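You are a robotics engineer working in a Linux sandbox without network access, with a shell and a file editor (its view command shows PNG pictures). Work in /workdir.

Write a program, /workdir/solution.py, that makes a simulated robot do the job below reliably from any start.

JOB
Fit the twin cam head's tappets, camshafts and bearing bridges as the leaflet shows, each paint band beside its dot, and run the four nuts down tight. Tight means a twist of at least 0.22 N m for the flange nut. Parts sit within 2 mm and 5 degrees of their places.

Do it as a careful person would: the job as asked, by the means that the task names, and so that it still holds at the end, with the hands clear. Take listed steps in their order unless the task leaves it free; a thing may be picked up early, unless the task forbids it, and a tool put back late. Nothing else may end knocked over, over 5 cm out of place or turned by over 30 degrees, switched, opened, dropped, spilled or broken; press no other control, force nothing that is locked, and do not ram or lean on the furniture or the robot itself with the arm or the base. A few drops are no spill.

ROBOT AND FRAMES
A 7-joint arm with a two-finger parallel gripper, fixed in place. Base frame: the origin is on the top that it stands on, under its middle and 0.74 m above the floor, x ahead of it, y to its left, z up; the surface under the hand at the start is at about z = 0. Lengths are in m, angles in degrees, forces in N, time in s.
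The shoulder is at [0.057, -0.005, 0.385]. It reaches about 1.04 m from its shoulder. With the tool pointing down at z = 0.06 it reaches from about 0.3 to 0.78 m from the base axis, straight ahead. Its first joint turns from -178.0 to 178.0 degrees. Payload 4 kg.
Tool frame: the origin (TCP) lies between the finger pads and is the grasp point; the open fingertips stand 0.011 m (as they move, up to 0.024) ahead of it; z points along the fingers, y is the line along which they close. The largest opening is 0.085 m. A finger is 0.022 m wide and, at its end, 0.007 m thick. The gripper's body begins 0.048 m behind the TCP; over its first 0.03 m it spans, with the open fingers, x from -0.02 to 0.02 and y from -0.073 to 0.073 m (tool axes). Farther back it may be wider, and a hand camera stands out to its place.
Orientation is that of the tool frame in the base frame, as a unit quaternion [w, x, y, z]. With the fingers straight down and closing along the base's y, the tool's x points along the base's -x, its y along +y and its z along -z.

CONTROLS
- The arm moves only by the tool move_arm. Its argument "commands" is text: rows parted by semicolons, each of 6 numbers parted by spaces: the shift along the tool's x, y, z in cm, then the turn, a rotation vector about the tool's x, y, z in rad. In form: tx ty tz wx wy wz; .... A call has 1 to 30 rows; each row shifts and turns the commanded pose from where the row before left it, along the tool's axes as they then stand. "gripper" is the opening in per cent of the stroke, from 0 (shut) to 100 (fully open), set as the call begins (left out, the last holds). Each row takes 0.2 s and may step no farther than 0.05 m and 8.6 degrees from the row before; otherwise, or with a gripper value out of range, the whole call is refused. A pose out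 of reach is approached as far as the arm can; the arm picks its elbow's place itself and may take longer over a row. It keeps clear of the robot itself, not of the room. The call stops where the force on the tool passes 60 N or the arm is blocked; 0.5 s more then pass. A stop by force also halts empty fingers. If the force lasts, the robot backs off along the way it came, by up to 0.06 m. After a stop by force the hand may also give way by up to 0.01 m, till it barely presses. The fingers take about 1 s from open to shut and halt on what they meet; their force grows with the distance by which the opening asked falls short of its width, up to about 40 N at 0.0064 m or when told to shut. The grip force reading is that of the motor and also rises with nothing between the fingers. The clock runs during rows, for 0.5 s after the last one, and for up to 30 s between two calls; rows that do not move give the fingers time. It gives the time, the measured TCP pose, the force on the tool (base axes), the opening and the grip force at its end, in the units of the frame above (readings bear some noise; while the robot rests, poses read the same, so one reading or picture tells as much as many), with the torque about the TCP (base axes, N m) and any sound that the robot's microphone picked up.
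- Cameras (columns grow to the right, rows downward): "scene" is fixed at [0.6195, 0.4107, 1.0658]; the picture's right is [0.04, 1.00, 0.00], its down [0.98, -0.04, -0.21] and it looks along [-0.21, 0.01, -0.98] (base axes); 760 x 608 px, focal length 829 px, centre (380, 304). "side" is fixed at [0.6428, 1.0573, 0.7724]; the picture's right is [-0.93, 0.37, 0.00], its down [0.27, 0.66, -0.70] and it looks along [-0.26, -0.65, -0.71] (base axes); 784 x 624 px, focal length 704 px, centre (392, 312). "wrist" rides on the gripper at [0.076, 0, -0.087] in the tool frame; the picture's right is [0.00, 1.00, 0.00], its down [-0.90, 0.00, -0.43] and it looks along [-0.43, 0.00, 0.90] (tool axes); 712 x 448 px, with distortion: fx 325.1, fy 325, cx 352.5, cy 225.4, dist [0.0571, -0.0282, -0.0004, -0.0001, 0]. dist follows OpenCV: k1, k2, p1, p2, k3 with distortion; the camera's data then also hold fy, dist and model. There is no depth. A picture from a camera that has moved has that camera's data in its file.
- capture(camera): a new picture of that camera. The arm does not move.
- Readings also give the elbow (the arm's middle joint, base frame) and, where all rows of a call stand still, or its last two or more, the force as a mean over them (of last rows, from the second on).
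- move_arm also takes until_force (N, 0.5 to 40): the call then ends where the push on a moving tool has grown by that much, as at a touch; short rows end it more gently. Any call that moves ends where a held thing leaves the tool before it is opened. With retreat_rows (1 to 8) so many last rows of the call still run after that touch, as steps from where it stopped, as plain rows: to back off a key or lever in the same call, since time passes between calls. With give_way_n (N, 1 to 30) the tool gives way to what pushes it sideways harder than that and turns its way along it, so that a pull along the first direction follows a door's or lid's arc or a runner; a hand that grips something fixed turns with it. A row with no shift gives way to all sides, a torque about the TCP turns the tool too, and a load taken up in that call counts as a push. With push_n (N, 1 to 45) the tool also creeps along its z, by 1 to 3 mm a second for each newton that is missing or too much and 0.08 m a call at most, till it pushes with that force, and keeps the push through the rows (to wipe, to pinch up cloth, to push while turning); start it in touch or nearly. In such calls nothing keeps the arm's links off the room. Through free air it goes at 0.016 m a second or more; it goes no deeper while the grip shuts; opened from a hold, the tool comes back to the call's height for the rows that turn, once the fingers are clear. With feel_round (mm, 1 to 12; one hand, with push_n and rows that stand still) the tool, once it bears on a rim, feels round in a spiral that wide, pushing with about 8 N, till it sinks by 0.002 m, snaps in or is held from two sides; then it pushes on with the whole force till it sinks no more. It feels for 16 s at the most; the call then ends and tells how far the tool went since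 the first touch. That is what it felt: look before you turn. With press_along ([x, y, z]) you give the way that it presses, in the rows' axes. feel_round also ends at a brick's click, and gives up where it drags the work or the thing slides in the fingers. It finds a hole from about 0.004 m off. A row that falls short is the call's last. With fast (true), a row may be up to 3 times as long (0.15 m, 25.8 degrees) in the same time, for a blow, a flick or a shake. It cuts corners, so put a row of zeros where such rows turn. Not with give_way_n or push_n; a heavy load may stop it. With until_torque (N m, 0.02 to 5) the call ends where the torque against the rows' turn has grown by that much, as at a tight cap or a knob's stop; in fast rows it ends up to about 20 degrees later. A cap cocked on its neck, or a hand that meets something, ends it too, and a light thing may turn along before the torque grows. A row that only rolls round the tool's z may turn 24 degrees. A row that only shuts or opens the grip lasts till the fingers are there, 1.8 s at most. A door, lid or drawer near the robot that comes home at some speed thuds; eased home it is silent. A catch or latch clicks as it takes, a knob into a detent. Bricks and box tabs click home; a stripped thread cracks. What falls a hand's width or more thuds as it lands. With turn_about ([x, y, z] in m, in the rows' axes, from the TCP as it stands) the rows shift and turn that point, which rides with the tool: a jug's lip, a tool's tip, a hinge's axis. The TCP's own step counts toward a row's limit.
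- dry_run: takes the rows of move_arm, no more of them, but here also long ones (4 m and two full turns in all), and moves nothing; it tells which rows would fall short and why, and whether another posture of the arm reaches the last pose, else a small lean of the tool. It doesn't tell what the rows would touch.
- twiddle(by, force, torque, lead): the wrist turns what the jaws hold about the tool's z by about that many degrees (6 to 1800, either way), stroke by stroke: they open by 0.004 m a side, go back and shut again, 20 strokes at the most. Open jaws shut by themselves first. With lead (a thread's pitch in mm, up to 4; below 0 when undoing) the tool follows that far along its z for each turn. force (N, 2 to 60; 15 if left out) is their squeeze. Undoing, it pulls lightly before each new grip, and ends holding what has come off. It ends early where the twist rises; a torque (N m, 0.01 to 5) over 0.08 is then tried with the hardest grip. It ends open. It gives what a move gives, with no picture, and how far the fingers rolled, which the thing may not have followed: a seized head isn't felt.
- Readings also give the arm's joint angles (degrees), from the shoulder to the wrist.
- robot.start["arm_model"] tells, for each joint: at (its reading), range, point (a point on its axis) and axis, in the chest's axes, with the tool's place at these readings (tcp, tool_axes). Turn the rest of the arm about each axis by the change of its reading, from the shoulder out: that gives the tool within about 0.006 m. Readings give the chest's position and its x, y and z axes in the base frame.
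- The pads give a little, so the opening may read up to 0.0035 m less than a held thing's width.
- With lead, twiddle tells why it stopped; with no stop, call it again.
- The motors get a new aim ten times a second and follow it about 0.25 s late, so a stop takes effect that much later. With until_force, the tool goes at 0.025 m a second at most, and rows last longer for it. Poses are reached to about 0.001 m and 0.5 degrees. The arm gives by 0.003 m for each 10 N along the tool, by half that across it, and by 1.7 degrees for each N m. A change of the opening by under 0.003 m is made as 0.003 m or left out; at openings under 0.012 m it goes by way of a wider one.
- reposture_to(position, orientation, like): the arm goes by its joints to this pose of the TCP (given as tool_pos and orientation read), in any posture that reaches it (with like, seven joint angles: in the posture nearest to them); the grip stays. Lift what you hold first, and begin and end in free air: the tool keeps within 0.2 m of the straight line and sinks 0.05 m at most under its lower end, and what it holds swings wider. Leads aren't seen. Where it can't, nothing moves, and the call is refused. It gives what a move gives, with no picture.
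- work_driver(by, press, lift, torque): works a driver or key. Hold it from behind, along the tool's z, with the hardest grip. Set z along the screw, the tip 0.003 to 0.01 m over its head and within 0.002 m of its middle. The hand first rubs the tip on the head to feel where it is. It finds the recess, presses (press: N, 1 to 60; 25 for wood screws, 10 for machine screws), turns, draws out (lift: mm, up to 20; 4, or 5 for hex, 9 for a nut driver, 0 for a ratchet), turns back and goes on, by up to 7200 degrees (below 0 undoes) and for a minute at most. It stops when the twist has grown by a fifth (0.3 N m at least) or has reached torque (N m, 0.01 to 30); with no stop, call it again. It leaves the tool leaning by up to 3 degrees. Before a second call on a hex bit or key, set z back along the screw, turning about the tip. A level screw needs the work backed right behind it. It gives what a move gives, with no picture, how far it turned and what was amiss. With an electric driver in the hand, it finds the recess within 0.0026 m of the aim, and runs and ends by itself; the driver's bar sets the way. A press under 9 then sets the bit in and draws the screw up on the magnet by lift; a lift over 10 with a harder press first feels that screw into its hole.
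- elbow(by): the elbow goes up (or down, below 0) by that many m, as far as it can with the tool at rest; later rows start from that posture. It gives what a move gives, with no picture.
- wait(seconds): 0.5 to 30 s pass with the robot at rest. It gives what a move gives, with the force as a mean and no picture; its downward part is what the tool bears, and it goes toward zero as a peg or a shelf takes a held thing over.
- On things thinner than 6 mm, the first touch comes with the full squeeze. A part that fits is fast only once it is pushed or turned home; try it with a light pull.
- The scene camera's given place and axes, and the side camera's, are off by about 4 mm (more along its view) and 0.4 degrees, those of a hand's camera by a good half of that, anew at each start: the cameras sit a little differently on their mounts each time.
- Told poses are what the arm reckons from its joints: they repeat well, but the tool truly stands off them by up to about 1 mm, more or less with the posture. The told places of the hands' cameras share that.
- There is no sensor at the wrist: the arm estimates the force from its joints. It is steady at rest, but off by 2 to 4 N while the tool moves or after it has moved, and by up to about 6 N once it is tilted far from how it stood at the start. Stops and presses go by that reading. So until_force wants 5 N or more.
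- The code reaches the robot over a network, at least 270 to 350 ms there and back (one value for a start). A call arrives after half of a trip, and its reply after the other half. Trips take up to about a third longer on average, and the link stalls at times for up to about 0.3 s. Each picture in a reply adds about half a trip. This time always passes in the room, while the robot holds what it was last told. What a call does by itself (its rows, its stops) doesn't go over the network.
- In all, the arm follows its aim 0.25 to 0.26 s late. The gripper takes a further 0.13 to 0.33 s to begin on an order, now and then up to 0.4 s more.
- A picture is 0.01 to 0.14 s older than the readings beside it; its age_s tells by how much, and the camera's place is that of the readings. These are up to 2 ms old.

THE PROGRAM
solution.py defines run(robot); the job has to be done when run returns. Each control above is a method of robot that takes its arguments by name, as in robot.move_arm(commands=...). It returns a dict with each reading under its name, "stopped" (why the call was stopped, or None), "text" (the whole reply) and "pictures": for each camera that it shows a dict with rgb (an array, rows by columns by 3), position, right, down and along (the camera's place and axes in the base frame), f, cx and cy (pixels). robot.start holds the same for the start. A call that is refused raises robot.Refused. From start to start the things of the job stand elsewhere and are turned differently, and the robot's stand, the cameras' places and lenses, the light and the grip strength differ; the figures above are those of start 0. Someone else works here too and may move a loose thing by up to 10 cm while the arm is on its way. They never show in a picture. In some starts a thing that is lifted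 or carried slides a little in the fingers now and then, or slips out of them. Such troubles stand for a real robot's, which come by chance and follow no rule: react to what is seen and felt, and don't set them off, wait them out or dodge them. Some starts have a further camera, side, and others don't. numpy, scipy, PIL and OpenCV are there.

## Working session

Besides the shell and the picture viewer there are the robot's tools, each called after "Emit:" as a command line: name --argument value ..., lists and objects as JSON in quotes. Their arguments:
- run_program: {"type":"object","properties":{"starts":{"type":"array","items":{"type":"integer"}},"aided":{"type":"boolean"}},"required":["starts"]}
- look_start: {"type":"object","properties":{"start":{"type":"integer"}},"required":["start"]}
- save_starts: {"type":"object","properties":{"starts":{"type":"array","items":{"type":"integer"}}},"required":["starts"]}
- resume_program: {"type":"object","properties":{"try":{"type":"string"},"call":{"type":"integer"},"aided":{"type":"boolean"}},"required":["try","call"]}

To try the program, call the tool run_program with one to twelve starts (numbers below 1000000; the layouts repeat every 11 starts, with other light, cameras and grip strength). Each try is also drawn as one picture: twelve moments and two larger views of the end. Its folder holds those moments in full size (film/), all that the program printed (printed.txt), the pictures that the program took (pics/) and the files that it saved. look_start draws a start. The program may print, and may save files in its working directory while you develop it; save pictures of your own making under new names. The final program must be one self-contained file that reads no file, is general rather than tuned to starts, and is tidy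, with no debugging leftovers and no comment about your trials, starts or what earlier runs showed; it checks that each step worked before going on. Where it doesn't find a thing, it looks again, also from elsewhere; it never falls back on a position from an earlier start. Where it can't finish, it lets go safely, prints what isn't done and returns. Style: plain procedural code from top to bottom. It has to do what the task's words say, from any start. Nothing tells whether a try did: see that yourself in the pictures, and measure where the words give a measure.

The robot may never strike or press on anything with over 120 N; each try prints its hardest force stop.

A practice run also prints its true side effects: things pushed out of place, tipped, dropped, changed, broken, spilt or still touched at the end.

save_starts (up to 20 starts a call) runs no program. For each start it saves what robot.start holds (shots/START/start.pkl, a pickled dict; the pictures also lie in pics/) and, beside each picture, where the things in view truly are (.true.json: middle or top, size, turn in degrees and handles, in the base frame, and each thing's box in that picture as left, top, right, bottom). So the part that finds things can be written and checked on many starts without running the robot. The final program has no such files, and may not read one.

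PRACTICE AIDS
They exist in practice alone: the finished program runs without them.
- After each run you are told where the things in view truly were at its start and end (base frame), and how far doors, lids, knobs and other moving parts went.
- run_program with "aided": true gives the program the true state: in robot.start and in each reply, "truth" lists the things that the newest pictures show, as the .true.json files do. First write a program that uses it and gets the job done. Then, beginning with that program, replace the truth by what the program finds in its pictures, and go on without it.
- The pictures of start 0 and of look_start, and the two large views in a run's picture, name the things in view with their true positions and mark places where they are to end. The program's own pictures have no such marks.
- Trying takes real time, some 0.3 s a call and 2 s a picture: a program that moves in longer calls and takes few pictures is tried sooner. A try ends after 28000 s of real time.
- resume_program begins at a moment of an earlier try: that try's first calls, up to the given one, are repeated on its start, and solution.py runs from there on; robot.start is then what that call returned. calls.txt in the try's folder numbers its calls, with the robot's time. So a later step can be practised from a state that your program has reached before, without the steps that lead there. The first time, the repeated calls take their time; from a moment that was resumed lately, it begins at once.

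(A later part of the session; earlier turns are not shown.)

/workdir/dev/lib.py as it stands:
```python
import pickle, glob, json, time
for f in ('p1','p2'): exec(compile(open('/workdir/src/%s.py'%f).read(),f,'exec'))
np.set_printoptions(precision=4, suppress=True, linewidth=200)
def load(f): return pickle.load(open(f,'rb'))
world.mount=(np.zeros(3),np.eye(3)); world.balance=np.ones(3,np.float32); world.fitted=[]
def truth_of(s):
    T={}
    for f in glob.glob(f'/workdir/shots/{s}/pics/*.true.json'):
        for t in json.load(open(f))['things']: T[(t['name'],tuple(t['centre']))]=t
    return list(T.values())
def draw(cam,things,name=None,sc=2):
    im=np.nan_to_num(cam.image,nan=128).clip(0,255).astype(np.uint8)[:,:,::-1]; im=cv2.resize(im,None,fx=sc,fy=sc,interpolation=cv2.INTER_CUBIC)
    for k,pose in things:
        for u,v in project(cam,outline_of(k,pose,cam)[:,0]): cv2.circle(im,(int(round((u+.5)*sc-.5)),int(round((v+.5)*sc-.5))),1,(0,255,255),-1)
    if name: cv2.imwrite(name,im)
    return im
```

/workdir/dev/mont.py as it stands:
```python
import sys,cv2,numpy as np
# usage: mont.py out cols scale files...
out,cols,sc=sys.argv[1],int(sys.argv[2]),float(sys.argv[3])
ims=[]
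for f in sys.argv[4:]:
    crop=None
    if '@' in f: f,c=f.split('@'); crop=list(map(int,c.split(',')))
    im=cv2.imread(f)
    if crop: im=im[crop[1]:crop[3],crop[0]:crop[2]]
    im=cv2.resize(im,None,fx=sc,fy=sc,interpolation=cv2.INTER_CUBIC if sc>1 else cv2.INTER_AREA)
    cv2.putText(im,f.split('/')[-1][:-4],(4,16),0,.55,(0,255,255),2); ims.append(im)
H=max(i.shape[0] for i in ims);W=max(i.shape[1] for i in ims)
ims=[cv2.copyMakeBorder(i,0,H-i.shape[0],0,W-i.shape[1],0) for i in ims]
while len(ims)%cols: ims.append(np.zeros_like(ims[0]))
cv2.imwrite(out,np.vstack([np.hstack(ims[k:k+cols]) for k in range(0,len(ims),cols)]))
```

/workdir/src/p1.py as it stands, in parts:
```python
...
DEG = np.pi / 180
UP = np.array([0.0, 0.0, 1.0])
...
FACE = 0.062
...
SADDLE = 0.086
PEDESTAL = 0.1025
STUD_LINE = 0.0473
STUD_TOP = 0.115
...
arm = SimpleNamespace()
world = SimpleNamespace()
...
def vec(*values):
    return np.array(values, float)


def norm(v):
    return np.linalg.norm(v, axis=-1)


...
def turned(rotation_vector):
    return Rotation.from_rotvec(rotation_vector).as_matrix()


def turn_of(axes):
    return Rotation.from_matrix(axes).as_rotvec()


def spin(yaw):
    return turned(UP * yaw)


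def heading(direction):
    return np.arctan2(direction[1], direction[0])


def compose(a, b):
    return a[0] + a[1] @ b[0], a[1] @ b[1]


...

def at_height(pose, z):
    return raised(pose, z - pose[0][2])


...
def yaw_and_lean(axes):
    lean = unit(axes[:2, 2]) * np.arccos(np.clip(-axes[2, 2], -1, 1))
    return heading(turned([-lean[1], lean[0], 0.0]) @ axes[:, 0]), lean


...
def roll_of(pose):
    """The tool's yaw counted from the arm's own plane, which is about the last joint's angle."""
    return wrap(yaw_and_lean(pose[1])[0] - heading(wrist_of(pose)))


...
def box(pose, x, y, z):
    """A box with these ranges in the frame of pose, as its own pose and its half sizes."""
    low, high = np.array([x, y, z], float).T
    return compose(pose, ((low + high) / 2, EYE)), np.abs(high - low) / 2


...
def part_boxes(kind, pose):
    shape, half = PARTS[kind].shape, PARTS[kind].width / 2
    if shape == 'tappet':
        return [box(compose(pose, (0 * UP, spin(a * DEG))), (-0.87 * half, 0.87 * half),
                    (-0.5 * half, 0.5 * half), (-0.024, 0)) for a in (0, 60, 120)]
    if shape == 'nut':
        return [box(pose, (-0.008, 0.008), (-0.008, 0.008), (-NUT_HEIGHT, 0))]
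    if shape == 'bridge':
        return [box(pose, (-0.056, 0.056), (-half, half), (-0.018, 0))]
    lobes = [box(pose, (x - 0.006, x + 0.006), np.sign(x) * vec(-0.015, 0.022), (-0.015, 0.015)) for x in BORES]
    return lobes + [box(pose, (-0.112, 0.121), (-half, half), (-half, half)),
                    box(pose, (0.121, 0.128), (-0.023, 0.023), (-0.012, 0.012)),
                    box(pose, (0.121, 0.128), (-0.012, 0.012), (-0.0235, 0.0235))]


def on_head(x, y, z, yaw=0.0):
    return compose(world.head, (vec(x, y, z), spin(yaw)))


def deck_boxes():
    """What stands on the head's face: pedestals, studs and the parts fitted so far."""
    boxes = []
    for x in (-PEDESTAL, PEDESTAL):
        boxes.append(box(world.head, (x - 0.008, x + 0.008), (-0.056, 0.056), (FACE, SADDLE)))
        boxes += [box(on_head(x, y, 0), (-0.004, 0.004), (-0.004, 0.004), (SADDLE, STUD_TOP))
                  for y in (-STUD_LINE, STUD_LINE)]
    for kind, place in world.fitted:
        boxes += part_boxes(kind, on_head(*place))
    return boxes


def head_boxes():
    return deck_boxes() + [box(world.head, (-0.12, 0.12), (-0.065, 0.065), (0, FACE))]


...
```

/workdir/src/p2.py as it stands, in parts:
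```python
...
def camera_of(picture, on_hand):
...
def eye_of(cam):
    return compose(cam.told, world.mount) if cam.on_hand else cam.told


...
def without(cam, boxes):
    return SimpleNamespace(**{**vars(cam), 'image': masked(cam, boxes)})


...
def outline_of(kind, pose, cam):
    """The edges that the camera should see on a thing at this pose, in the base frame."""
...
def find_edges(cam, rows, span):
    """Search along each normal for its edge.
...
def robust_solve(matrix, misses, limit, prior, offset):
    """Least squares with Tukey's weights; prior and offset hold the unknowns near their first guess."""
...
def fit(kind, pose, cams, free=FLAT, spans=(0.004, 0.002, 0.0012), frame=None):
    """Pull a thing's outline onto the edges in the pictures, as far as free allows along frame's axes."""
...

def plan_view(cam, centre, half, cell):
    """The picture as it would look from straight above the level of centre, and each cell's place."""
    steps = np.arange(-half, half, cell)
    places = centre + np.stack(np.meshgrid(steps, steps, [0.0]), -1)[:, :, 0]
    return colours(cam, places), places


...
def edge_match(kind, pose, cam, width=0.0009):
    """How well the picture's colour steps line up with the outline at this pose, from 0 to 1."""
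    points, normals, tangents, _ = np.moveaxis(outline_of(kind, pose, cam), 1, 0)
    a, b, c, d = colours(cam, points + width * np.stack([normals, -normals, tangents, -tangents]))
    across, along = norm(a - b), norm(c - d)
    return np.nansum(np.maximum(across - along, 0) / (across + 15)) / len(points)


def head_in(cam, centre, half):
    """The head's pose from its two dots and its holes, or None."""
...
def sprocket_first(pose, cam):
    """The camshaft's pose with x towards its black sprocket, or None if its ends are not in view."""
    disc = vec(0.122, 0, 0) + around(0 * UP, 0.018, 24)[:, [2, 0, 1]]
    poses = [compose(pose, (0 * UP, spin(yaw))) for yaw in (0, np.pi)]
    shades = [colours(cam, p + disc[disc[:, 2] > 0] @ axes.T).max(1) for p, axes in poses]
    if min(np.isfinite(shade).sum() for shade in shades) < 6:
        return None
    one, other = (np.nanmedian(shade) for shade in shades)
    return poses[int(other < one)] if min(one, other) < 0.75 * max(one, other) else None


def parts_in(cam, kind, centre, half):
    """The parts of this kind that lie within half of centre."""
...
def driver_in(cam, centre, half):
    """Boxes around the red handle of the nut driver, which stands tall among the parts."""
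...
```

View /workdir/start0/pics/000_scene.png

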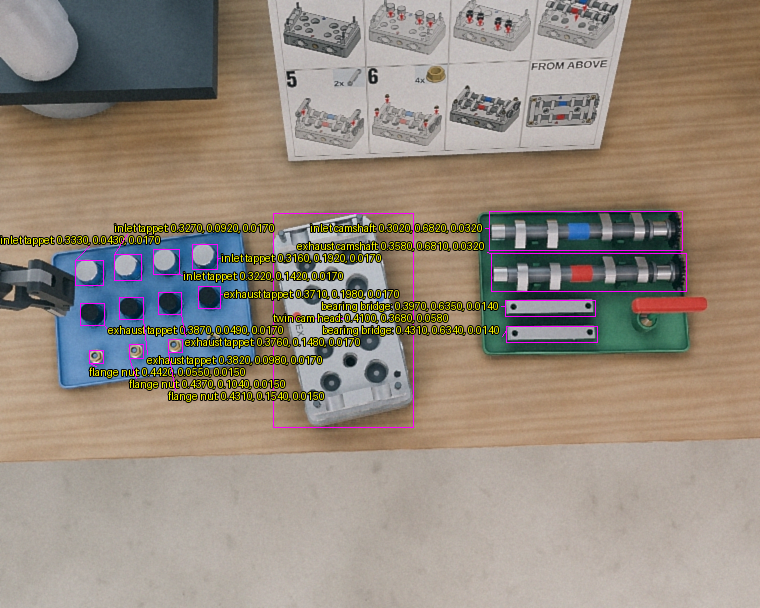

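```bash
cd /workdir && ls runs runs/003_start0 runs/004_start0 runs/005_start0 runs/006_start0; cat runs/006_start0/log.txt | cut -c1-400 | head -60; cat shots/0/pics/000_scene.true.json | head -c 2500
```

```text
runs:
002_start2
003_start0
004_start0
005_start0
006_start0
007_start0
008_start0
009_start0
010_start11
011_start0

runs/003_start0:
b0.pkl
b0.png
b1.pkl
b1.png
b2.pkl
b2.png
calls.txt
film
film.png
g0.pkl
g0.png
g1.pkl
g1.png
h0.pkl
h0.png
h1.pkl
h1.png
h2.pkl
h2.png
h3.pkl
h3.png
h4.pkl
h4.png
h5.pkl
h5.png
h6.pkl
h6.png
pics
printed.txt
solution.py

runs/004_start0:
c0.pkl
c0.png
c1.pkl
c1.png
c2.pkl
c2.png
c3.pkl
c3.png
c4.pkl
c4.png
c5.pkl
c5.png
c6.pkl
c6.png
c7.pkl
c7.png
calls.txt
f0.pkl
f0.png
f15.pkl
f15.png
f33.pkl
f33.png
f45.pkl
f45.png
f70.pkl
f70.png
film
film.png
g2.pkl
g2.png
g3.pkl
g3.png
pics
printed.txt
s0.pkl
s0.png
s1.pkl
s1.png
s2.pkl
s2.png
s3.pkl
s3.png
solution.py

runs/005_start0:
b0.pkl
b0.png
b1.pkl
b1.png
b2.pkl
b2.png
b3.pkl
b3.png
b4.pkl
b4.png
b5.pkl
b5.png
calls.txt
film
film.png
log.txt
n0.pkl
n0.png
n1.pkl
n1.png
n2.pkl
n2.png
n3.pkl
n3.png
pics
printed.txt
solution.py
t0.pkl
t0.png
t1.pkl
t1.png
t2.pkl
t2.png
t3.pkl
t3.png
t4.pkl
t4.png
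t5.pkl
t5.png
t6.pkl
t6.png

runs/006_start0:
b1.pkl
b1.png
b3.pkl
b3.png
b4.pkl
b4.png
b5.pkl
b5.png
calls.txt
film
film.png
k0.pkl
k0.png
k1.pkl
k1.png
k2.pkl
k2.png
k3.pkl
k3.png
k4.pkl
k4.png
k5.pkl
k5.png
log.txt
n1.pkl
n1.png
n3.pkl
n3.png
n4.pkl
n4.png
pics
printed.txt
solution.py
start     0.0 p[450.8  92.6 358.1] e[0. 0. 0.] a[0. 0. 0.] F[0.0, 0.0, 0.0] T[0.0, 0.0, 0.0] gap 85.2 gf 0 
go        3.2 p[399.7 300.1 249.8] e[-0.3  0.1 -0.2] a[-0.4  0.2 -0.3] F[1.0, 0.9, -1.3] T[-0.06, 0.08, 0.11] gap 85.2 gf 0 
go        6.0 p[359.2 677.6 197.1] e[ 0.1  0.4 -0.6] a[-0.2  0.2 -0. ] F[-0.2, 1.3, -0.4] T[-0.11, -0.1, -0.05] gap 36.0 gf 0 
go        7.6 p[359.  677.1  86.3] e[-0.1 -0.1 -1.4] a[-0.1  0.  -0.1] F[0.2, 0.1, -1.4] T[0.16, -0.01, 0.0] gap 36.0 gf 0 
go        9.3 p[359.9 678.9  50. ] e[0.8 1.7 2.3] a[ 0.2 -0.  -0.1] F[1.1, 1.5, -0.1] T[-0.11, -0.01, -0.01] gap 36.0 gf 0 
grip     11.1 p[358.9 677.6  47.5] e[-0.2  0.4 -0.2] a[ 0.   0.1 -0. ] F[-0.2, 0.3, -1.1] T[0.04, -0.06, 0.05] gap 20.0 gf 40 
go       13.5 p[360.4 677.7 198.5] e[1.3 0.5 0.8] a[ 0.  -0.  -0.2] F[0.8, 0.0, -3.3] T[0.1, 0.07, -0.04] gap 20.0 gf 40 
still    15.2 p[359.6 677.6 197. ] e[ 0.5  0.4 -0.7] a[-0.2  0.1 -0. ] F[0.1, 0.6, -5.5] T[0.02, 0.06, -0.08] gap 20.0 gf 40 
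go       18.6 p[421.  341.7 199.8] e[0.3 0.6 0.1] a[0.1 0.4 0.1] F[0.4, 1.8, -4.9] T[-0.15, 0.08, 0.11] gap 20.0 gf 40 
go       19.9 p[421.4 341.1 119.7] e[ 0.7 -0.   0. ] a[-0.1  0.1  0.2] F[0.1, 2.2, -4.5] T[-0.21, 0.17, -0.07] gap 19.6 gf 40 
ins      23.1 p[420.6 341.8 101.2] e[-0.1  0.7  4.5] a[-0.2 -0.  -0. ] F[0.0, 0.9, -2.4] T[-0.21, 0.26, 0.21] gap 19.6 gf 40 stopped in row 8: the force on the tool changed by as much as was asked; the commanded pose now lies on the row's line, as far along as the tool got
grip     25.1 p[421.4 341.7 101.2] e[0.7 0.6 0. ] a[-0.2 -0.1  0.1] F[1.2, 1.4, -1.2] T[-0.16, 0.07, 0.09] gap 32.0 gf 0 
go       26.6 p[420.8 341.8 200.2] e[0.1 0.7 0.5] a[-0.1 -0.2  0.1] F[0.5, 0.9, -2.2] T[0.06, -0.11, -0.04] gap 32.0 gf 0 
go       30.1 p[432.  631.3 184.6] e[ 0.1  0.5 -0.1] a[ 0.  -0.1  0. ] F[0.8, -0.5, -1.6] T[0.19, 0.1, -0.04] gap 27.9 gf 0 
go       31.6 p[432.7 631.9  65.9] e[0.8 1.1 1.2] a[ 0.1 -0.1 -0.2] F[0.5, 1.1, -0.6] T[0.04, 0.04, 0.03] gap 27.9 gf 0 
go       32.7 p[433.  631.3  35.3] e[1.1 0.5 0.6] a[ 0.1  0.  -0.1] F[2.2, 1.2, 0.1] T[0.02, 0.0, 0.06] gap 27.9 gf 0 
grip     34.4 p[431.4 631.3  33.4] e[-0.5  0.5 -1.3] a[ 0.  -0.  -0.1] F[1.2, -0.1, -1.0] T[0.14, 0.12, 0.03] gap 16.0 gf 39 
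go       36.7 p[432.1 630.7 184.6] e[ 0.2 -0.1 -0.1] a[ 0.  -0.1  0. ] F[0.3, 1.5, -1.7] T[-0.12, 0.08, -0.07] gap 16.0 gf 39 
go       39.1 p[512.5 384.9 183.6] e[ 0.4  0.5 -0.1] a[ 0.1  0.  -0.1] F[0.0, -0.2, -1.2] T[0.1, -0.04, 0.02] gap 16.0 gf 40 
go       40.2 p[512.6 385.  150.4] e[0.5 0.6 0.7] a[-0.  -0.1 -0.1] F[0.8, 0.9, -1.4] T[-0.01, 0.15, 0.17] gap 16.0 gf 40 
ins      44.4 p[513.1 384.8 114.2] e[1.  0.4 3.5] a[ 0.2 -0.1  0. ] F[-2.2, 0.1, 4.7] T[-0.26, -0.14, 0.08] gap 16.0 gf 40 
grip     46.9 p[513.1 385.  114.2] e[1.  0.6 3.5] a[ 0.3 -0.   0. ] F[-0.3, 1.8, -1.5] T[0.15, -0.03, 0.05] gap 24.1 gf 0 
go       48.9 p[513.1 384.2 182.8] e[ 1.  -0.2 -0.9] a[-0.2 -0.1  0. ] F[-0.8, 0.9, -2.2] T[-0.02, -0.16, 0.08] gap 24.1 gf 0 
go       52.7 p[436.3 103.8 180.1] e[ 0.1 -0.1  0.1] a[-0.   0.1 -0.2] F[1.0, 1.8, -0.2] T[-0.13, -0.01, 0.06] gap 24.1 gf 0 
go       54.9 p[436.8 104.   60.7] e[0.6 0.1 0.7] a[-0.2  0.1  0.1] F[1.1, 2.1, -0.6] T[-0.3, 0.08, 0.0] gap 24.1 gf 0 
go       56.0 p[436.5 103.2  38.4] e[ 0.3 -0.7  0.6] a[-0.2  0.2  0.1] F[1.9, 2.3, -0.4] T[-0.27, 0.18, 0.08] gap 24.1 gf 0 
grip     57.6 p[436.6 103.2  38.8] e[ 0.4 -0.7  1. ] a[-0.2  0.2  0.1] F[2.1, 2.6, 0.1] T[-0.31, 0.19, 0.07] gap 13.3 gf 40 
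go       60.0 p[437.  104.3 181.3] e[0.8 0.4 1.3] a[-0.2  0.2  0.1] F[0.8, 1.1, -1.6] T[-0.14, 0.13, -0.01] gap 13.3 gf 39 
go       63.2 p[521.1 340.7 180.3] e[0.7 0.3 0.3] a[-0.1  0.1  0.1] F[0.4, 2.1, -0.9] T[-0.12, 0.01, 0.07] gap 13.3 gf 40 
go       65.1 p[521.9 340.2 147.5] e[ 1.5 -0.2  0.5] a[-0.   0.2  0.1] F[0.9, 1.1, -0.5] T[-0.11, 0.08, 0.05] gap 13.3 gf 40 
ins      67.7 p[521.2 340.3 139. ] e[ 0.8 -0.1  9. ] a[-0.   0.2 -0. ] F[2.2, 2.1, -0.9] T[-0.23, 0.26, 0.15] gap 13.3 gf 39 stopped in row 6: the force on the tool changed by as much as was asked; the commanded pose now lies on the row's line, as far along as the tool got
{"time_s": 0.0, "things": [{"name": "twin cam head", "centre": [0.41, 0.368, 0.058], "size": [0.24, 0.13, 0.115], "yaw": 11.0, "tilt": 0, "foot_top_z": [0.0, 0.115], "box": [273, 213, 413, 427]}, {"name": "inlet tappet", "centre": [0.333, 0.043, 0.017], "size": [0.028, 0.028, 0.024], "yaw": 96.0, "tilt": 0, "foot_top_z": [0.005, 0.029], "box": [75, 260, 103, 285]}, {"name": "inlet tappet", "centre": [0.327, 0.092, 0.017], "size": [0.028, 0.028, 0.024], "yaw": 96.0, "tilt": 0, "foot_top_z": [0.005, 0.029], "box": [114, 254, 141, 280]}, {"name": "inlet tappet", "centre": [0.322, 0.142, 0.017], "size": [0.028, 0.028, 0.024], "yaw": 96.0, "tilt": 0, "foot_top_z": [0.005, 0.029], "box": [153, 249, 179, 274]}, {"name": "inlet tappet", "centre": [0.316, 0.192, 0.017], "size": [0.028, 0.028, 0.024], "yaw": 96.0, "tilt": 0, "foot_top_z": [0.005, 0.029], "box": [192, 244, 217, 269]}, {"name": "inlet camshaft", "centre": [0.302, 0.682, 0.032], "size": [0.239, 0.047, 0.047], "yaw": 89.0, "tilt": 1, "foot_top_z": [0.008, 0.056], "box": [489, 211, 682, 250]}, {"name": "exhaust tappet", "centre": [0.387, 0.049, 0.017], "size": [0.024, 0.024, 0.024], "yaw":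 96.0, "tilt": 0, "foot_top_z": [0.005, 0.029], "box": [80, 303, 104, 325]}, {"name": "exhaust tappet", "centre": [0.382, 0.098, 0.017], "size": [0.024, 0.024, 0.024], "yaw": 96.0, "tilt": 0, "foot_top_z": [0.005, 0.029], "box": [119, 297, 143, 319]}, {"name": "exhaust tappet", "centre": [0.376, 0.148, 0.017], "size": [0.024, 0.024, 0.024], "yaw": 96.0, "tilt": 0, "foot_top_z": [0.005, 0.029], "box": [158, 292, 181, 314]}, {"name": "exhaust tappet", "centre": [0.371, 0.198, 0.017], "size": [0.024, 0.024, 0.024], "yaw": 96.0, "tilt": 0, "foot_top_z": [0.005, 0.029], "box": [198, 286, 220, 308]}, {"name": "exhaust camshaft", "centre": [0.358, 0.681, 0.032], "size": [0.239, 0.047, 0.047], "yaw": 89.0, "tilt": 2, "foot_top_z": [0.008, 0.056], "box": [491, 253, 686, 291]}, {"name": "bearing bridge", "centre": [0.397, 0.635, 0.014], "size": [0.016, 0.112, 0.018], "yaw": -1.0, "tilt": 0, "foot_top_z": [0.005, 0.023], "box": [505, 300, 595, 316]}, {"name": "bearing bridge", "centre": [0.431, 0.634, 0.014], "size": [0.016, 0.112, 0.018], "yaw": -1.0, "tilt": 0, "foot_top_z": [0.005, 0.023], "box": [506, 326, 597, 342]}, {"name": "flange nut", "centre": [0.442, 0.055, 0.015], "size": [0.017, 0.017, 0.008], "yaw": 96.0, "tilt": 0, "foot_top_z": [0.011, 0.019], "box": [89, 350, 103, 363]}, {"name": "flange nut", "centre": [0.437, 0
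```

```bash
cd /workdir && cat > w/t9.py <<'E'
exec(open('/workdir/dev/lib.py').read())
import os
def cam_from(f,gap=None):
    p=load(f); arm.pose=(p['p'],p['R']); arm.gap=p.get('gap',0.0852) if gap is None else gap
    return camera_of(p,True)
T=truth_of(0)
for f in sorted(glob.glob('runs/003_start0/[gb]*.pkl')+glob.glob('runs/004_start0/g*.pkl')):
    cam=cam_from(f); e=eye_of(cam); c=e[0]+e[1][:,2]*(e[0][2]-0.02)/-e[1][2,2]
    print(f,cam.tool[0],np.round(yaw_and_lean(cam.tool[1])[0]/DEG),yaw_and_lean(cam.tool[1])[1]/DEG,'centre',c)
    things=[]
    for k in PARTS:
        t0=time.time();r=parts_in(cam,k,c,0.2);dt=time.time()-t0
        for th in r:
            d=min(T,key=lambda t:norm(th.pose[0][:2]-t['centre'][:2]))
            extra=''
            if 'cam' in k:
                s=sprocket_first(th.pose,cam); extra=None if s is None else round(heading(s[1][:,0])/DEG)
            print('   %-17s %s yaw %.1f n %d sh %.2f | %s %s'%(k,(th.pose[0]*1000).round(1),heading(th.pose[1][:,0])/DEG,th.count,th.share,d['name'],((th.pose[0]-d['centre'])[:2]*1000).round(1)),extra,'%.2fs'%dt)
            things.append((k,th.pose))
    print('   driver',[(b[0][0],round(heading(b[0][1][:,0])/DEG)) for b in driver_in(cam,c,0.25)][:1])
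    draw(cam,things,'w/v_%s.png'%os.path.basename(f)[:-4],1)
E
python3 w/t9.py; python3 dev/mont.py w/a.png 3 0.9 w/v_*.png
```

```text
runs/003_start0/b0.pkl [0.4172 0.119  0.2007] 180.0 [0.3442 0.458 ] centre [0.4703 0.1187 0.02  ]
   inlet tappet      [337.4  41.4  29. ] yaw 0.0 n 48 sh 1.00 | inlet tappet [ 4.4 -1.6]  0.16s
   inlet tappet      [331.9  89.9  29. ] yaw -0.0 n 45 sh 0.94 | inlet tappet [ 4.9 -2.1]  0.16s
   inlet tappet      [320.9 185.9  29. ] yaw -0.0 n 42 sh 0.88 | inlet tappet [ 4.9 -6.1]  0.16s
   inlet tappet      [326.4 137.8  29. ] yaw -0.0 n 41 sh 0.85 | inlet tappet [ 4.4 -4.2]  0.16s
   inlet tappet      [439.7  58.5  29. ] yaw -0.0 n 37 sh 0.77 | flange nut [-2.3  3.5]  0.16s
   exhaust tappet    [390.3  47.4  29. ] yaw 0.0 n 45 sh 0.94 | exhaust tappet [ 3.3 -1.6]  0.11s
   exhaust tappet    [373.8 192.1  29. ] yaw -0.0 n 44 sh 0.92 | exhaust tappet [ 2.8 -5.9]  0.11s
   exhaust tappet    [384.9  95.6  29. ] yaw -0.0 n 43 sh 0.90 | exhaust tappet [ 2.9 -2.4]  0.11s
   exhaust tappet    [422.8 194.7  29. ] yaw 0.0 n 42 sh 0.88 | flange nut [-8.2 40.7]  0.11s
   exhaust tappet    [379.3 144.   29. ] yaw -0.0 n 41 sh 0.85 | exhaust tappet [ 3.3 -4. ]  0.11s
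   exhaust tappet    [433.4 102.9  29. ] yaw 0.0 n 38 sh 0.79 | flange nut [-3.6 -1.1]  0.11s
   exhaust tappet    [318.1 316.7  29. ] yaw 0.0 n 35 sh 0.78 | twin cam head [-91.9 -51.3]  0.11s
   nut               [444.2  52.9  19. ] yaw 6.5 n 54 sh 1.00 | flange nut [ 2.2 -2.1]  0.17s
   nut               [438.6 101.4  19. ] yaw 7.4 n 52 sh 0.96 | flange nut [ 1.6 -2.6]  0.17s
   nut               [433.1 150.1  19. ] yaw 2.4 n 50 sh 0.93 | flange nut [ 2.1 -3.9]  0.17s
   nut               [427.5 198.6  19. ] yaw 11.3 n 48 sh 0.89 | flange nut [-3.5 44.6]  0.17s
   nut               [422.2 297.   19. ] yaw 1.4 n 37 sh 0.69 | twin cam head [ 12.2 -71. ]  0.17s
   nut               [467.2 302.6  19. ] yaw 42.1 n 36 sh 0.67 | twin cam head [ 57.2 -65.4]  0.17s
   driver []
runs/003_start0/b1.pkl [0.4202 0.119  0.0794] 180.0 [-0.2299 -0.3433] centre [0.4132 0.1178 0.02  ]
   nut               [436.4 102.1  19. ] yaw 6.8 n 54 sh 1.00 | flange nut [-0.6 -1.9]  0.21s
   nut               [430.9 149.9  19. ] yaw 6.6 n 53 sh 0.98 | flange nut [-0.1 -4.1]  0.21s
   nut               [425.3 197.7  19. ] yaw 6.3 n 51 sh 0.94 | flange nut [-5.7 43.7]  0.21s
   driver []
runs/003_start0/b2.pkl [0.4407 0.1041 0.05  ] -180.0 [-0.0001  0.1146] centre [0.4199 0.1031 0.02  ]
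   nut               [425.3 196.1  19. ] yaw 5.8 n 53 sh 0.98 | flange nut [-5.7 42.1]  0.18s
   nut               [436.2 101.8  19. ] yaw 6.3 n 49 sh 0.91 | flange nut [-0.8 -2.2]  0.18s
   nut               [430.7 148.9  19. ] yaw 6.6 n 45 sh 0.83 | flange nut [-0.3 -5.1]  0.18s
   driver []
runs/003_start0/g0.pkl [0.3994 0.6395 0.1982] 180.0 [0. 0.] centre [0.4498 0.6386 0.02  ]
   inlet tappet      [308.3 783.8  29. ] yaw -0.0 n 35 sh 0.73 | inlet camshaft [  6.3 101.8]  0.11s
   exhaust tappet    [467.8 753.6  29. ] yaw 0.0 n 39 sh 0.81 | bearing bridge [ 36.8 119.6]  0.10s
   exhaust tappet    [454.5 448.7  29. ] yaw -0.0 n 35 sh 0.73 | twin cam head [44.5 80.7]  0.10s
   exhaust tappet    [362.7 726.1  29. ] yaw 0.0 n 35 sh 0.73 | exhaust camshaft [ 4.7 45.1]  0.10s
   exhaust tappet    [304.9 776.   29. ] yaw 0.0 n 32 sh 0.67 | inlet camshaft [ 2.9 94. ]  0.10s
   exhaust tappet    [365.8 754.1  29. ] yaw -0.0 n 31 sh 0.65 | exhaust camshaft [ 7.8 73.1]  0.10s
   exhaust tappet    [362.5 775.5  29. ] yaw 0.0 n 30 sh 0.62 | exhaust camshaft [ 4.5 94.5]  0.10s
   inlet camshaft    [307.2 670.3  32. ] yaw 89.3 n 125 sh 0.84 | inlet camshaft [  5.2 -11.7] 89 0.32s
   exhaust camshaft  [361.7 669.5  32. ] yaw 89.1 n 128 sh 0.86 | exhaust camshaft [  3.7 -11.5] 89 0.25s
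   bridge            [433.6 630.5  23. ] yaw 89.3 n 97 sh 0.90 | bearing bridge [ 2.6 -3.5]  0.13s
   bridge            [400.4 631.   23. ] yaw 89.3 n 93 sh 0.86 | bearing bridge [ 3.4 -4. ]  0.13s
   bridge            [364.7 605.9  23. ] yaw -90.9 n 92 sh 0.85 | bearing bridge [-32.3 -29.1]  0.13s
   driver [(array([0.4242, 0.7556, 0.0975]), 88)]
runs/003_start0/g1.pkl [0.351  0.6207 0.1197] 180.0 [-0.1147 -0.1145] centre [0.3637 0.6199 0.02  ]
   inlet tappet      [307.1 783.2  29. ] yaw -0.0 n 35 sh 0.73 | inlet camshaft [  5.1 101.2]  0.22s
   inlet tappet      [302.8 731.4  29. ] yaw 0.0 n 31 sh 0.65 | inlet camshaft [ 0.8 49.4]  0.22s
   inlet tappet      [397.9 448.3  29. ] yaw 0.0 n 30 sh 0.62 | twin cam head [-12.1  80.3]  0.22s
   exhaust tappet    [305.  780.9  29. ] yaw 0.0 n 35 sh 0.73 | inlet camshaft [ 3.  98.9]  0.18s
   exhaust tappet    [362.6 780.1  29. ] yaw -0.0 n 34 sh 0.71 | exhaust camshaft [ 4.6 99.1]  0.18s
   exhaust tappet    [369.2 758.1  29. ] yaw 0.0 n 32 sh 0.67 | exhaust camshaft [11.2 77.1]  0.18s
   exhaust camshaft  [359.  669.1  32. ] yaw 89.2 n 103 sh 0.70 | exhaust camshaft [  1.  -11.9] 89 0.37s
   bridge            [430.5 630.1  23. ] yaw -90.6 n 93 sh 0.86 | bearing bridge [-0.5 -3.9]  0.18s
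   bridge            [397.4 630.3  23. ] yaw -90.6 n 88 sh 0.81 | bearing bridge [ 0.4 -4.7]  0.18s
   driver []
runs/004_start0/g2.pkl [0.3608 0.6001 0.0997] -0.0 [-0.0001 -0.1146] centre [0.3572 0.5996 0.02  ]
   inlet tappet      [359.4 738.3  29. ] yaw -0.0 n 36 sh 0.75 | exhaust camshaft [ 1.4 57.3]  0.18s
   inlet tappet      [300.4 789.2  29. ] yaw -0.0 n 35 sh 0.73 | inlet camshaft [ -1.6 107.2]  0.18s
   inlet tappet      [194.8 599.7  29. ] yaw 0.0 n 32 sh 0.67 | inlet camshaft [-107.2  -82.3]  0.18s
   inlet tappet      [295.5 624.2  29. ] yaw -0.0 n 32 sh 0.67 | inlet camshaft [ -6.5 -57.8]  0.18s
   exhaust tappet    [298.4 788.9  29. ] yaw -0.0 n 44 sh 0.92 | inlet camshaft [ -3.6 106.9]  0.20s
   exhaust tappet    [361.8 738.1  29. ] yaw 0.0 n 37 sh 0.77 | exhaust camshaft [ 3.8 57.1]  0.20s
   exhaust tappet    [359.5 760.3  29. ] yaw -0.0 n 36 sh 0.75 | exhaust camshaft [ 1.5 79.3]  0.20s
   exhaust tappet    [196.5 621.6  29. ] yaw -0.0 n 34 sh 0.71 | inlet camshaft [-105.5  -60.4]  0.20s
   bridge            [396.1 636.8  23. ] yaw 89.4 n 89 sh 0.82 | bearing bridge [-0.9  1.8]  0.17s
   bridge            [429.  636.3  23. ] yaw 89.3 n 88 sh 0.81 | bearing bridge [-2.   2.3]  0.17s
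   driver []
runs/004_start0/g3.pkl [0.3598 0.6011 0.0813] 0.0 [-19.9229  -0.1354] centre [0.3437 0.5992 0.02  ]
   inlet tappet      [292.6 620.5  29. ] yaw -0.0 n 39 sh 0.81 | inlet camshaft [ -9.4 -61.5]  0.15s
   inlet tappet      [293.5 743.5  29. ] yaw 0.0 n 37 sh 0.77 | inlet camshaft [-8.5 61.5]  0.15s
   inlet tappet      [292.5 593.4  29. ] yaw 0.0 n 33 sh 0.69 | inlet camshaft [ -9.5 -88.6]  0.15s
   exhaust tappet    [291.7 741.6  29. ] yaw 0.0 n 44 sh 0.92 | inlet camshaft [-10.3  59.6]  0.17s
   exhaust tappet    [352.1 739.4  29. ] yaw -0.0 n 39 sh 0.81 | exhaust camshaft [-5.9 58.4]  0.17s
   exhaust tappet    [296.3 570.5  29. ] yaw 0.0 n 32 sh 0.67 | inlet camshaft [  -5.7 -111.5]  0.17s
   exhaust tappet    [292.2 618.7  29. ] yaw 0.0 n 31 sh 0.65 | inlet camshaft [ -9.8 -63.3]  0.17s
   bridge            [395.8 633.3  23. ] yaw 89.1 n 86 sh 0.80 | bearing bridge [-1.2 -1.7]  0.19s
   bridge            [428.6 632.8  23. ] yaw 89.0 n 69 sh 0.76 | bearing bridge [-2.4 -1.2]  0.19s
   driver []p2:243: RuntimeWarning: invalid value encountered in divide
```

View /workdir/w/a.png

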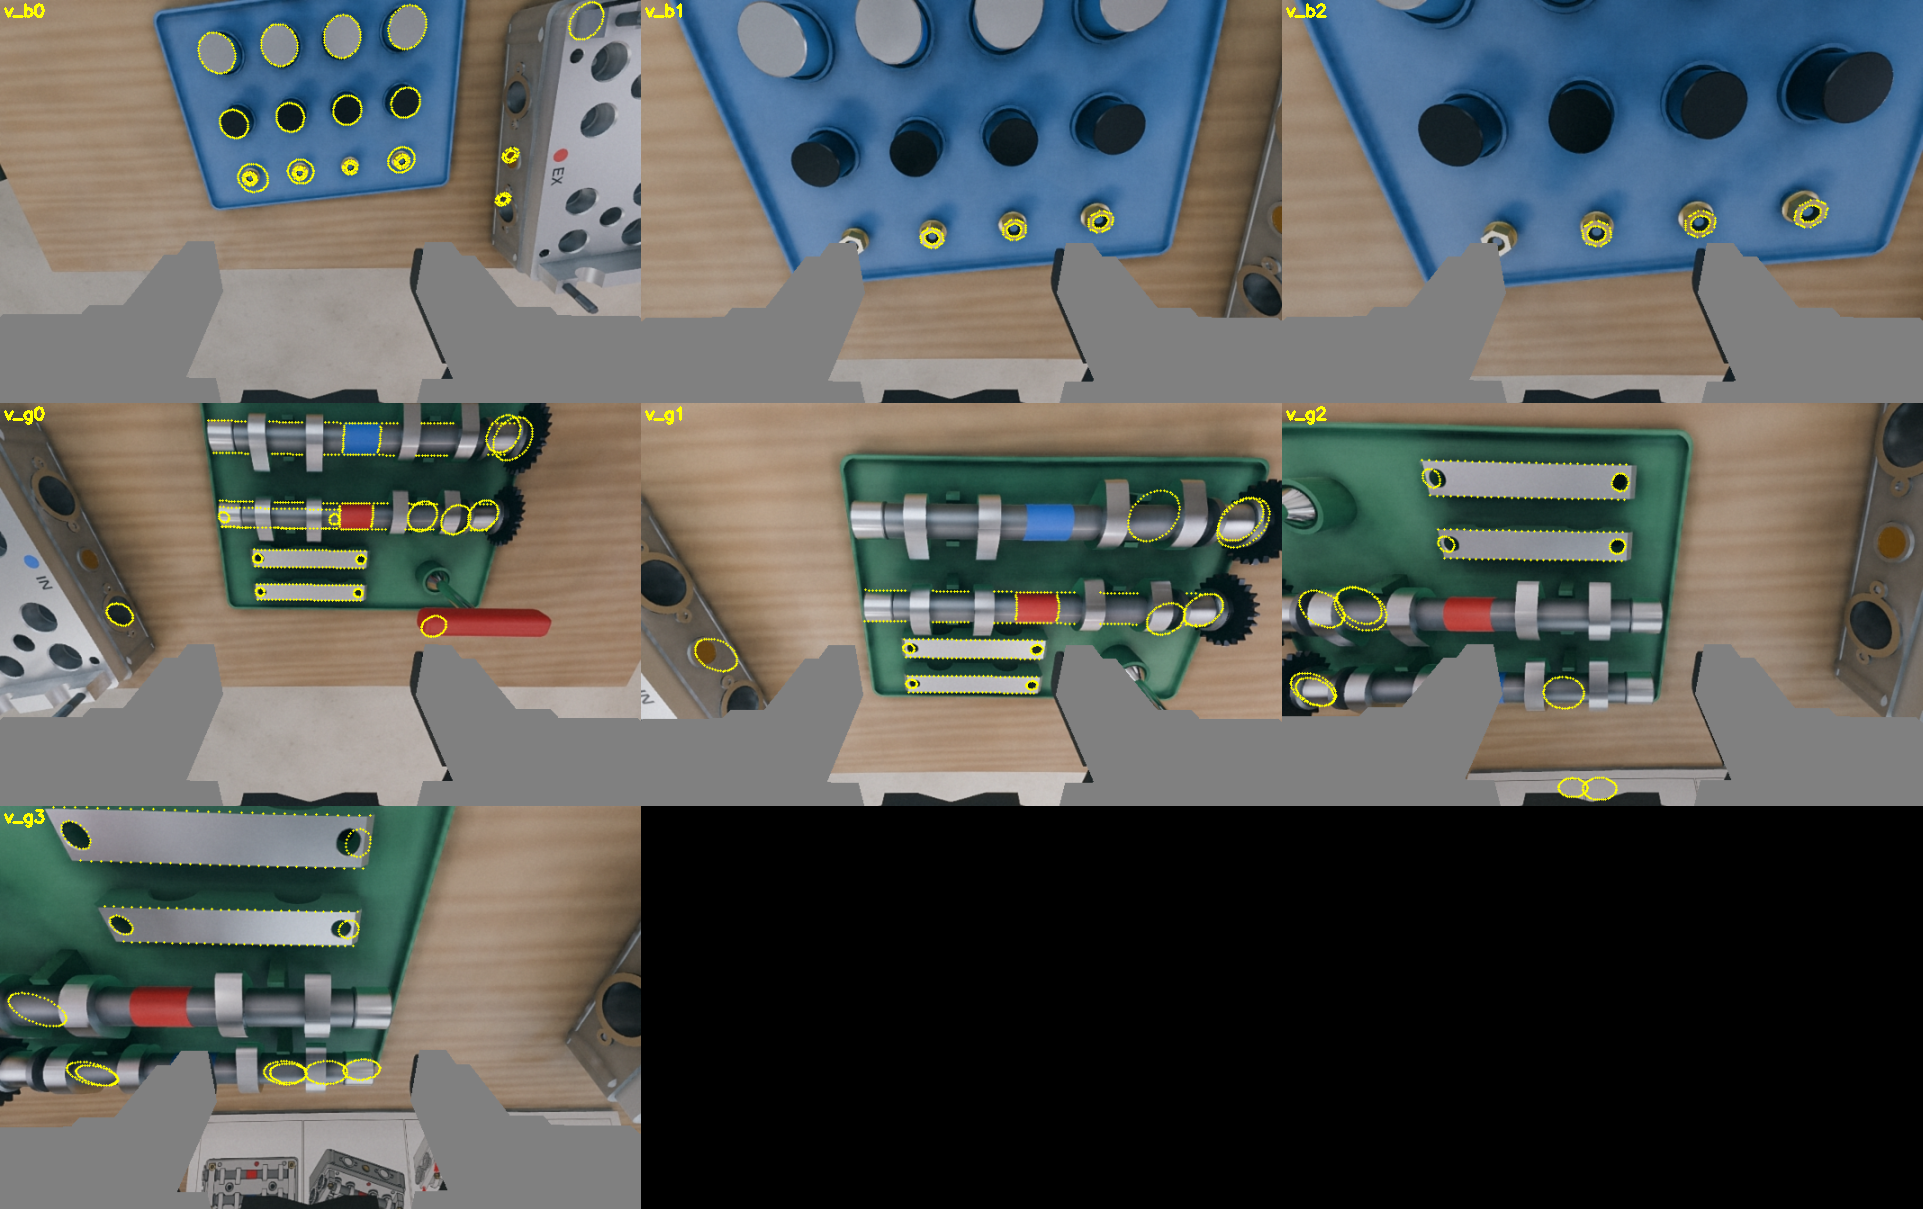

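```bash
cd /workdir && python3 - <<'E'
import re
s=open('src/p1.py').read()
s=s.replace('''def deck_boxes():
    """What stands on the head's face: pedestals, studs and the parts fitted so far."""
    boxes = []
    for x in (-PEDESTAL, PEDESTAL):
        boxes.append(box(world.head, (x - 0.008, x + 0.008), (-0.056, 0.056), (FACE, SADDLE)))
        boxes += [box(on_head(x, y, 0), (-0.004, 0.004), (-0.004, 0.004), (SADDLE, STUD_TOP))
                  for y in (-STUD_LINE, STUD_LINE)]
    for kind, place in world.fitted:
        boxes += part_boxes(kind, on_head(*place))
    return boxes


def head_boxes():
    return deck_boxes() + [box(world.head, (-0.12, 0.12), (-0.065, 0.065), (0, FACE))]
''','''def deck_boxes(head):
    """What stands on the head's face: pedestals, studs and the parts fitted so far."""
    boxes = []
    for x in (-PEDESTAL, PEDESTAL):
        boxes.append(box(head, (x - 0.008, x + 0.008), (-0.056, 0.056), (FACE, SADDLE)))
        boxes += [box(head, (x - 0.004, x + 0.004), (y - 0.004, y + 0.004), (SADDLE, STUD_TOP))
                  for y in (-STUD_LINE, STUD_LINE)]
    for kind, place in world.fitted:
        boxes += part_boxes(kind, compose(head, place))
    return boxes


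def head_boxes():
    return deck_boxes(world.head) + [box(world.head, (-0.12, 0.12), (-0.065, 0.065), (0, FACE))]
''')
s=s.replace('''def on_head(x, y, z, yaw=0.0):
    return compose(world.head, (vec(x, y, z), spin(yaw)))


''','')
s=s.replace('''def at_height(pose, z):''','''def spun(pose, yaw):
    return pose[0], pose[1] @ spin(yaw)


def at_height(pose, z):''')
s=s.replace("box(compose(pose, (0 * UP, spin(a * DEG))), (-0.87 * half, 0.87 * half),\n                    (-0.5 * half, 0.5 * half), (-0.024, 0)) for a in (0, 60, 120)]","box(spun(pose, yaw * DEG), (-0.87 * half, 0.87 * half), (-0.5 * half, 0.5 * half), (-0.024, 0))\n                for yaw in (0, 60, 120)]")
open('src/p1.py','w').write(s)
s=open('src/p2.py').read()
s=s.replace('''def plan_view(''','''def calibrate(head, cams):
    """Refine the hand camera's mounting and the head's pose together, from views turned differently."""
    prior = np.r_[0.01, 0.01, 0.1, [0.003] * 3, [0.4 * DEG] * 3]
    total = np.zeros(9)
    for span in (0.007, 0.005, 0.003, 0.002, 0.0015, 0.0012):
        rows, misses = [], []
        for cam in cams:
            points, miss, levers = find_edges(without(cam, deck_boxes(head)), outline_of('head', head, cam), span)
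            eye, axes = eye_of(cam)
            rows.append(np.c_[levers[:, :2], np.cross(points - head[0], levers)[:, 2],
                              -levers @ axes, -np.cross(points - eye, levers) @ axes])
            misses.append(miss)
        step, _ = robust_solve(np.vstack(rows), np.concatenate(misses), max(900 * span, 1.2), prior, total)
        head = head[0] + vec(*step[:2], 0), head[1] @ spin(step[2])
        world.mount = compose(world.mount, (step[3:6], turned(step[6:])))
        total += step
    return head


def plan_view(''')
s=s.replace("compose(pose, (0 * UP, spin(yaw))) for yaw in (0, np.pi)","spun(pose, yaw) for yaw in (0, np.pi)")
open('src/p2.py','w').write(s)
E
cat >> dev/lib.py <<'E'
def cam_from(f,gap=None):
    p=load(f); arm.pose=(p['p'],p['R']); arm.gap=p.get('gap',0.0852) if gap is None else gap
    return camera_of(p,True)
E
cat > w/t10.py <<'E'
exec(open('/workdir/dev/lib.py').read())
for fs in (sorted(glob.glob('runs/003_start0/h*.pkl')),sorted(glob.glob('runs/004_start0/c*.pkl'))):
  world.mount=(np.zeros(3),np.eye(3))
  cams=[cam_from(f) for f in fs]
  for f,c in zip(fs,cams):
    H=head_in(c,vec(.41,.368,0),.15); print(f,c.tool[0],round(roll_of(c.tool)/DEG),yaw_and_lean(c.tool[1])[1]/DEG, H and (H[0]*1000,heading(H[1][:,0])/DEG))
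  H0=head_in(cams[0],vec(.41,.368,0),.15)
  t0=time.time();H=calibrate(H0,cams);print(H[0]*1000,heading(H[1][:,0])/DEG,world.mount[0]*1000,turn_of(world.mount[1])/DEG,time.time()-t0)
  for c in cams:
    r=fit('head',H,[without(c,deck_boxes(H))]);print('  ',(r.pose[0]-H[0])*1000,r.shift[5]/DEG,r.count,r.share,edge_match('head',r.pose,c))
pickle.dump(world.mount,open('w/mount0.pkl','wb'))
E
python3 w/t10.py
```

```text
runs/003_start0/h0.pkl [0.4606 0.3677 0.2504] 137 [0.1146 0.1146] (array([414.8085, 364.8196,   0.    ]), np.float64(11.007981325855084))
runs/003_start0/h1.pkl [0.4599 0.3681 0.1497] 137 [-0.1146 -0.1146] (array([414.2079, 365.1996,   0.    ]), np.float64(11.005031954306565))
runs/003_start0/h2.pkl [0.5194 0.3796 0.1492] 141 [-0.3437 -0.1149] None
runs/003_start0/h3.pkl [0.3792 0.3596 0.15  ] 131 [ 0.573  -0.0006] (array([413.5057, 365.5461,   0.    ]), np.float64(10.88607241592165))
runs/003_start0/h4.pkl [0.4109 0.3689 0.1499] 55 [-0.3224 -0.0316] (array([409.29 , 364.216,   0.   ]), np.float64(10.960085435716305))
runs/003_start0/h5.pkl [0.4798 0.3801 0.1392] 59 [-0.0154  0.1613] None
runs/003_start0/h6.pkl [0.3394 0.3547 0.1404] 49 [0.3073 0.192 ] (array([408.8403, 364.5366,   0.    ]), np.float64(10.881896443452737))
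[411.0185 367.7911   0.    ] 10.841633546190408 [ 1.95    1.169  -7.5537] [0.2952 0.115  0.1686] 0.21400976181030273
   [ 0.0806 -0.1858 -0.    ] 0.049563758486684595 305 0.9775641025641025 0.65190077
   [ 0.0301 -0.0532 -0.    ] 0.04312574414964349 230 0.8363636363636363 0.58202577
   [ 0.1101  0.0743 -0.    ] -0.011851196846853729 137 0.8353658536585366 0.35117248
   [-0.3102  0.1113  0.    ] -0.06965464495959443 306 0.8337874659400545 0.77753663
   [ 0.0781 -0.0309  0.    ] -0.02746058296342118 293 0.9127725856697819 0.69537765
   [0.0367 0.0828 0.    ] 0.08638523234334657 308 0.8953488372093024 0.7418884
   [-0.1939 -0.0191  0.    ] -0.09471142968190713 318 0.8688524590163934 0.78796256
runs/004_start0/c0.pkl [0.4299 0.3715 0.1601] 146 [-0.3313 -0.1471] (array([414.6491, 365.9195,   0.    ]), np.float64(10.954894122070277))
runs/004_start0/c1.pkl [0.4267 0.3568 0.1607] 102 [0.0672 0.2191] (array([412.1309, 364.0799,   0.    ]), np.float64(10.923461142104154))
runs/004_start0/c2.pkl [0.4141 0.3481 0.16  ] 56 [ 0.338  -0.1306] (array([409.0839, 364.1297,   0.    ]), np.float64(10.941799265344851))
runs/004_start0/c3.pkl [0.3986 0.3516 0.1597] 10 [-0.1487 -0.2087] (array([406.9493, 366.4248,   0.    ]), np.float64(11.02819015853363))
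runs/004_start0/c4.pkl [0.3903 0.3645 0.1603] -36 [-0.159  0.445] (array([407.328 , 369.3741,   0.    ]), np.float64(10.892886926552121))
runs/004_start0/c5.pkl [0.3939 0.3791 0.1601] -83 [ 0.1523 -0.2862] (array([409.5377, 371.4152,   0.    ]), np.float64(10.895070306983001))
runs/004_start0/c6.pkl [0.4056 0.3873 0.1596] -128 [0.1614 0.0149] (array([412.8848, 371.6169,   0.    ]), np.float64(10.969972922099565))
runs/004_start0/c7.pkl [0.4214 0.3849 0.1605] -170 [-0.1084  0.2019] (array([415.1062, 368.7799,   0.    ]), np.float64(11.073825727833949))
[410.9396 367.75     0.    ] 10.718104859445225 [ 1.7851  1.3156 -7.453 ] [0.3613 0.1436 0.3037] 0.22553062438964844
   [-0.0465 -0.0077 -0.    ] -0.000987557689473261 308 0.850828729281768 0.77981645
   [-0.1315  0.181  -0.    ] -0.023495435120257122 304 0.8735632183908046 0.74938565
   [-0.0162  0.0567  0.    ] -0.015959723705290224 339 0.9211956521739131 0.79719603
   [-0.0324 -0.047   0.    ] 0.01906931813357071 307 0.8898550724637682 0.7376349
   [ 0.1453 -0.146  -0.    ] -0.017438068424722477 290 0.838150289017341 0.74418557
   [-0.1712 -0.0964  0.    ] -0.032690962766515536 305 0.8764367816091954 0.7405606
   [ 0.0457  0.1993 -0.    ] -0.004005968568143769 335 0.9103260869565217 0.78114516
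   [ 0.2636 -0.1745  0.    ] 0.050025795703604416 299 0.8591954022988506 0.73017883
```

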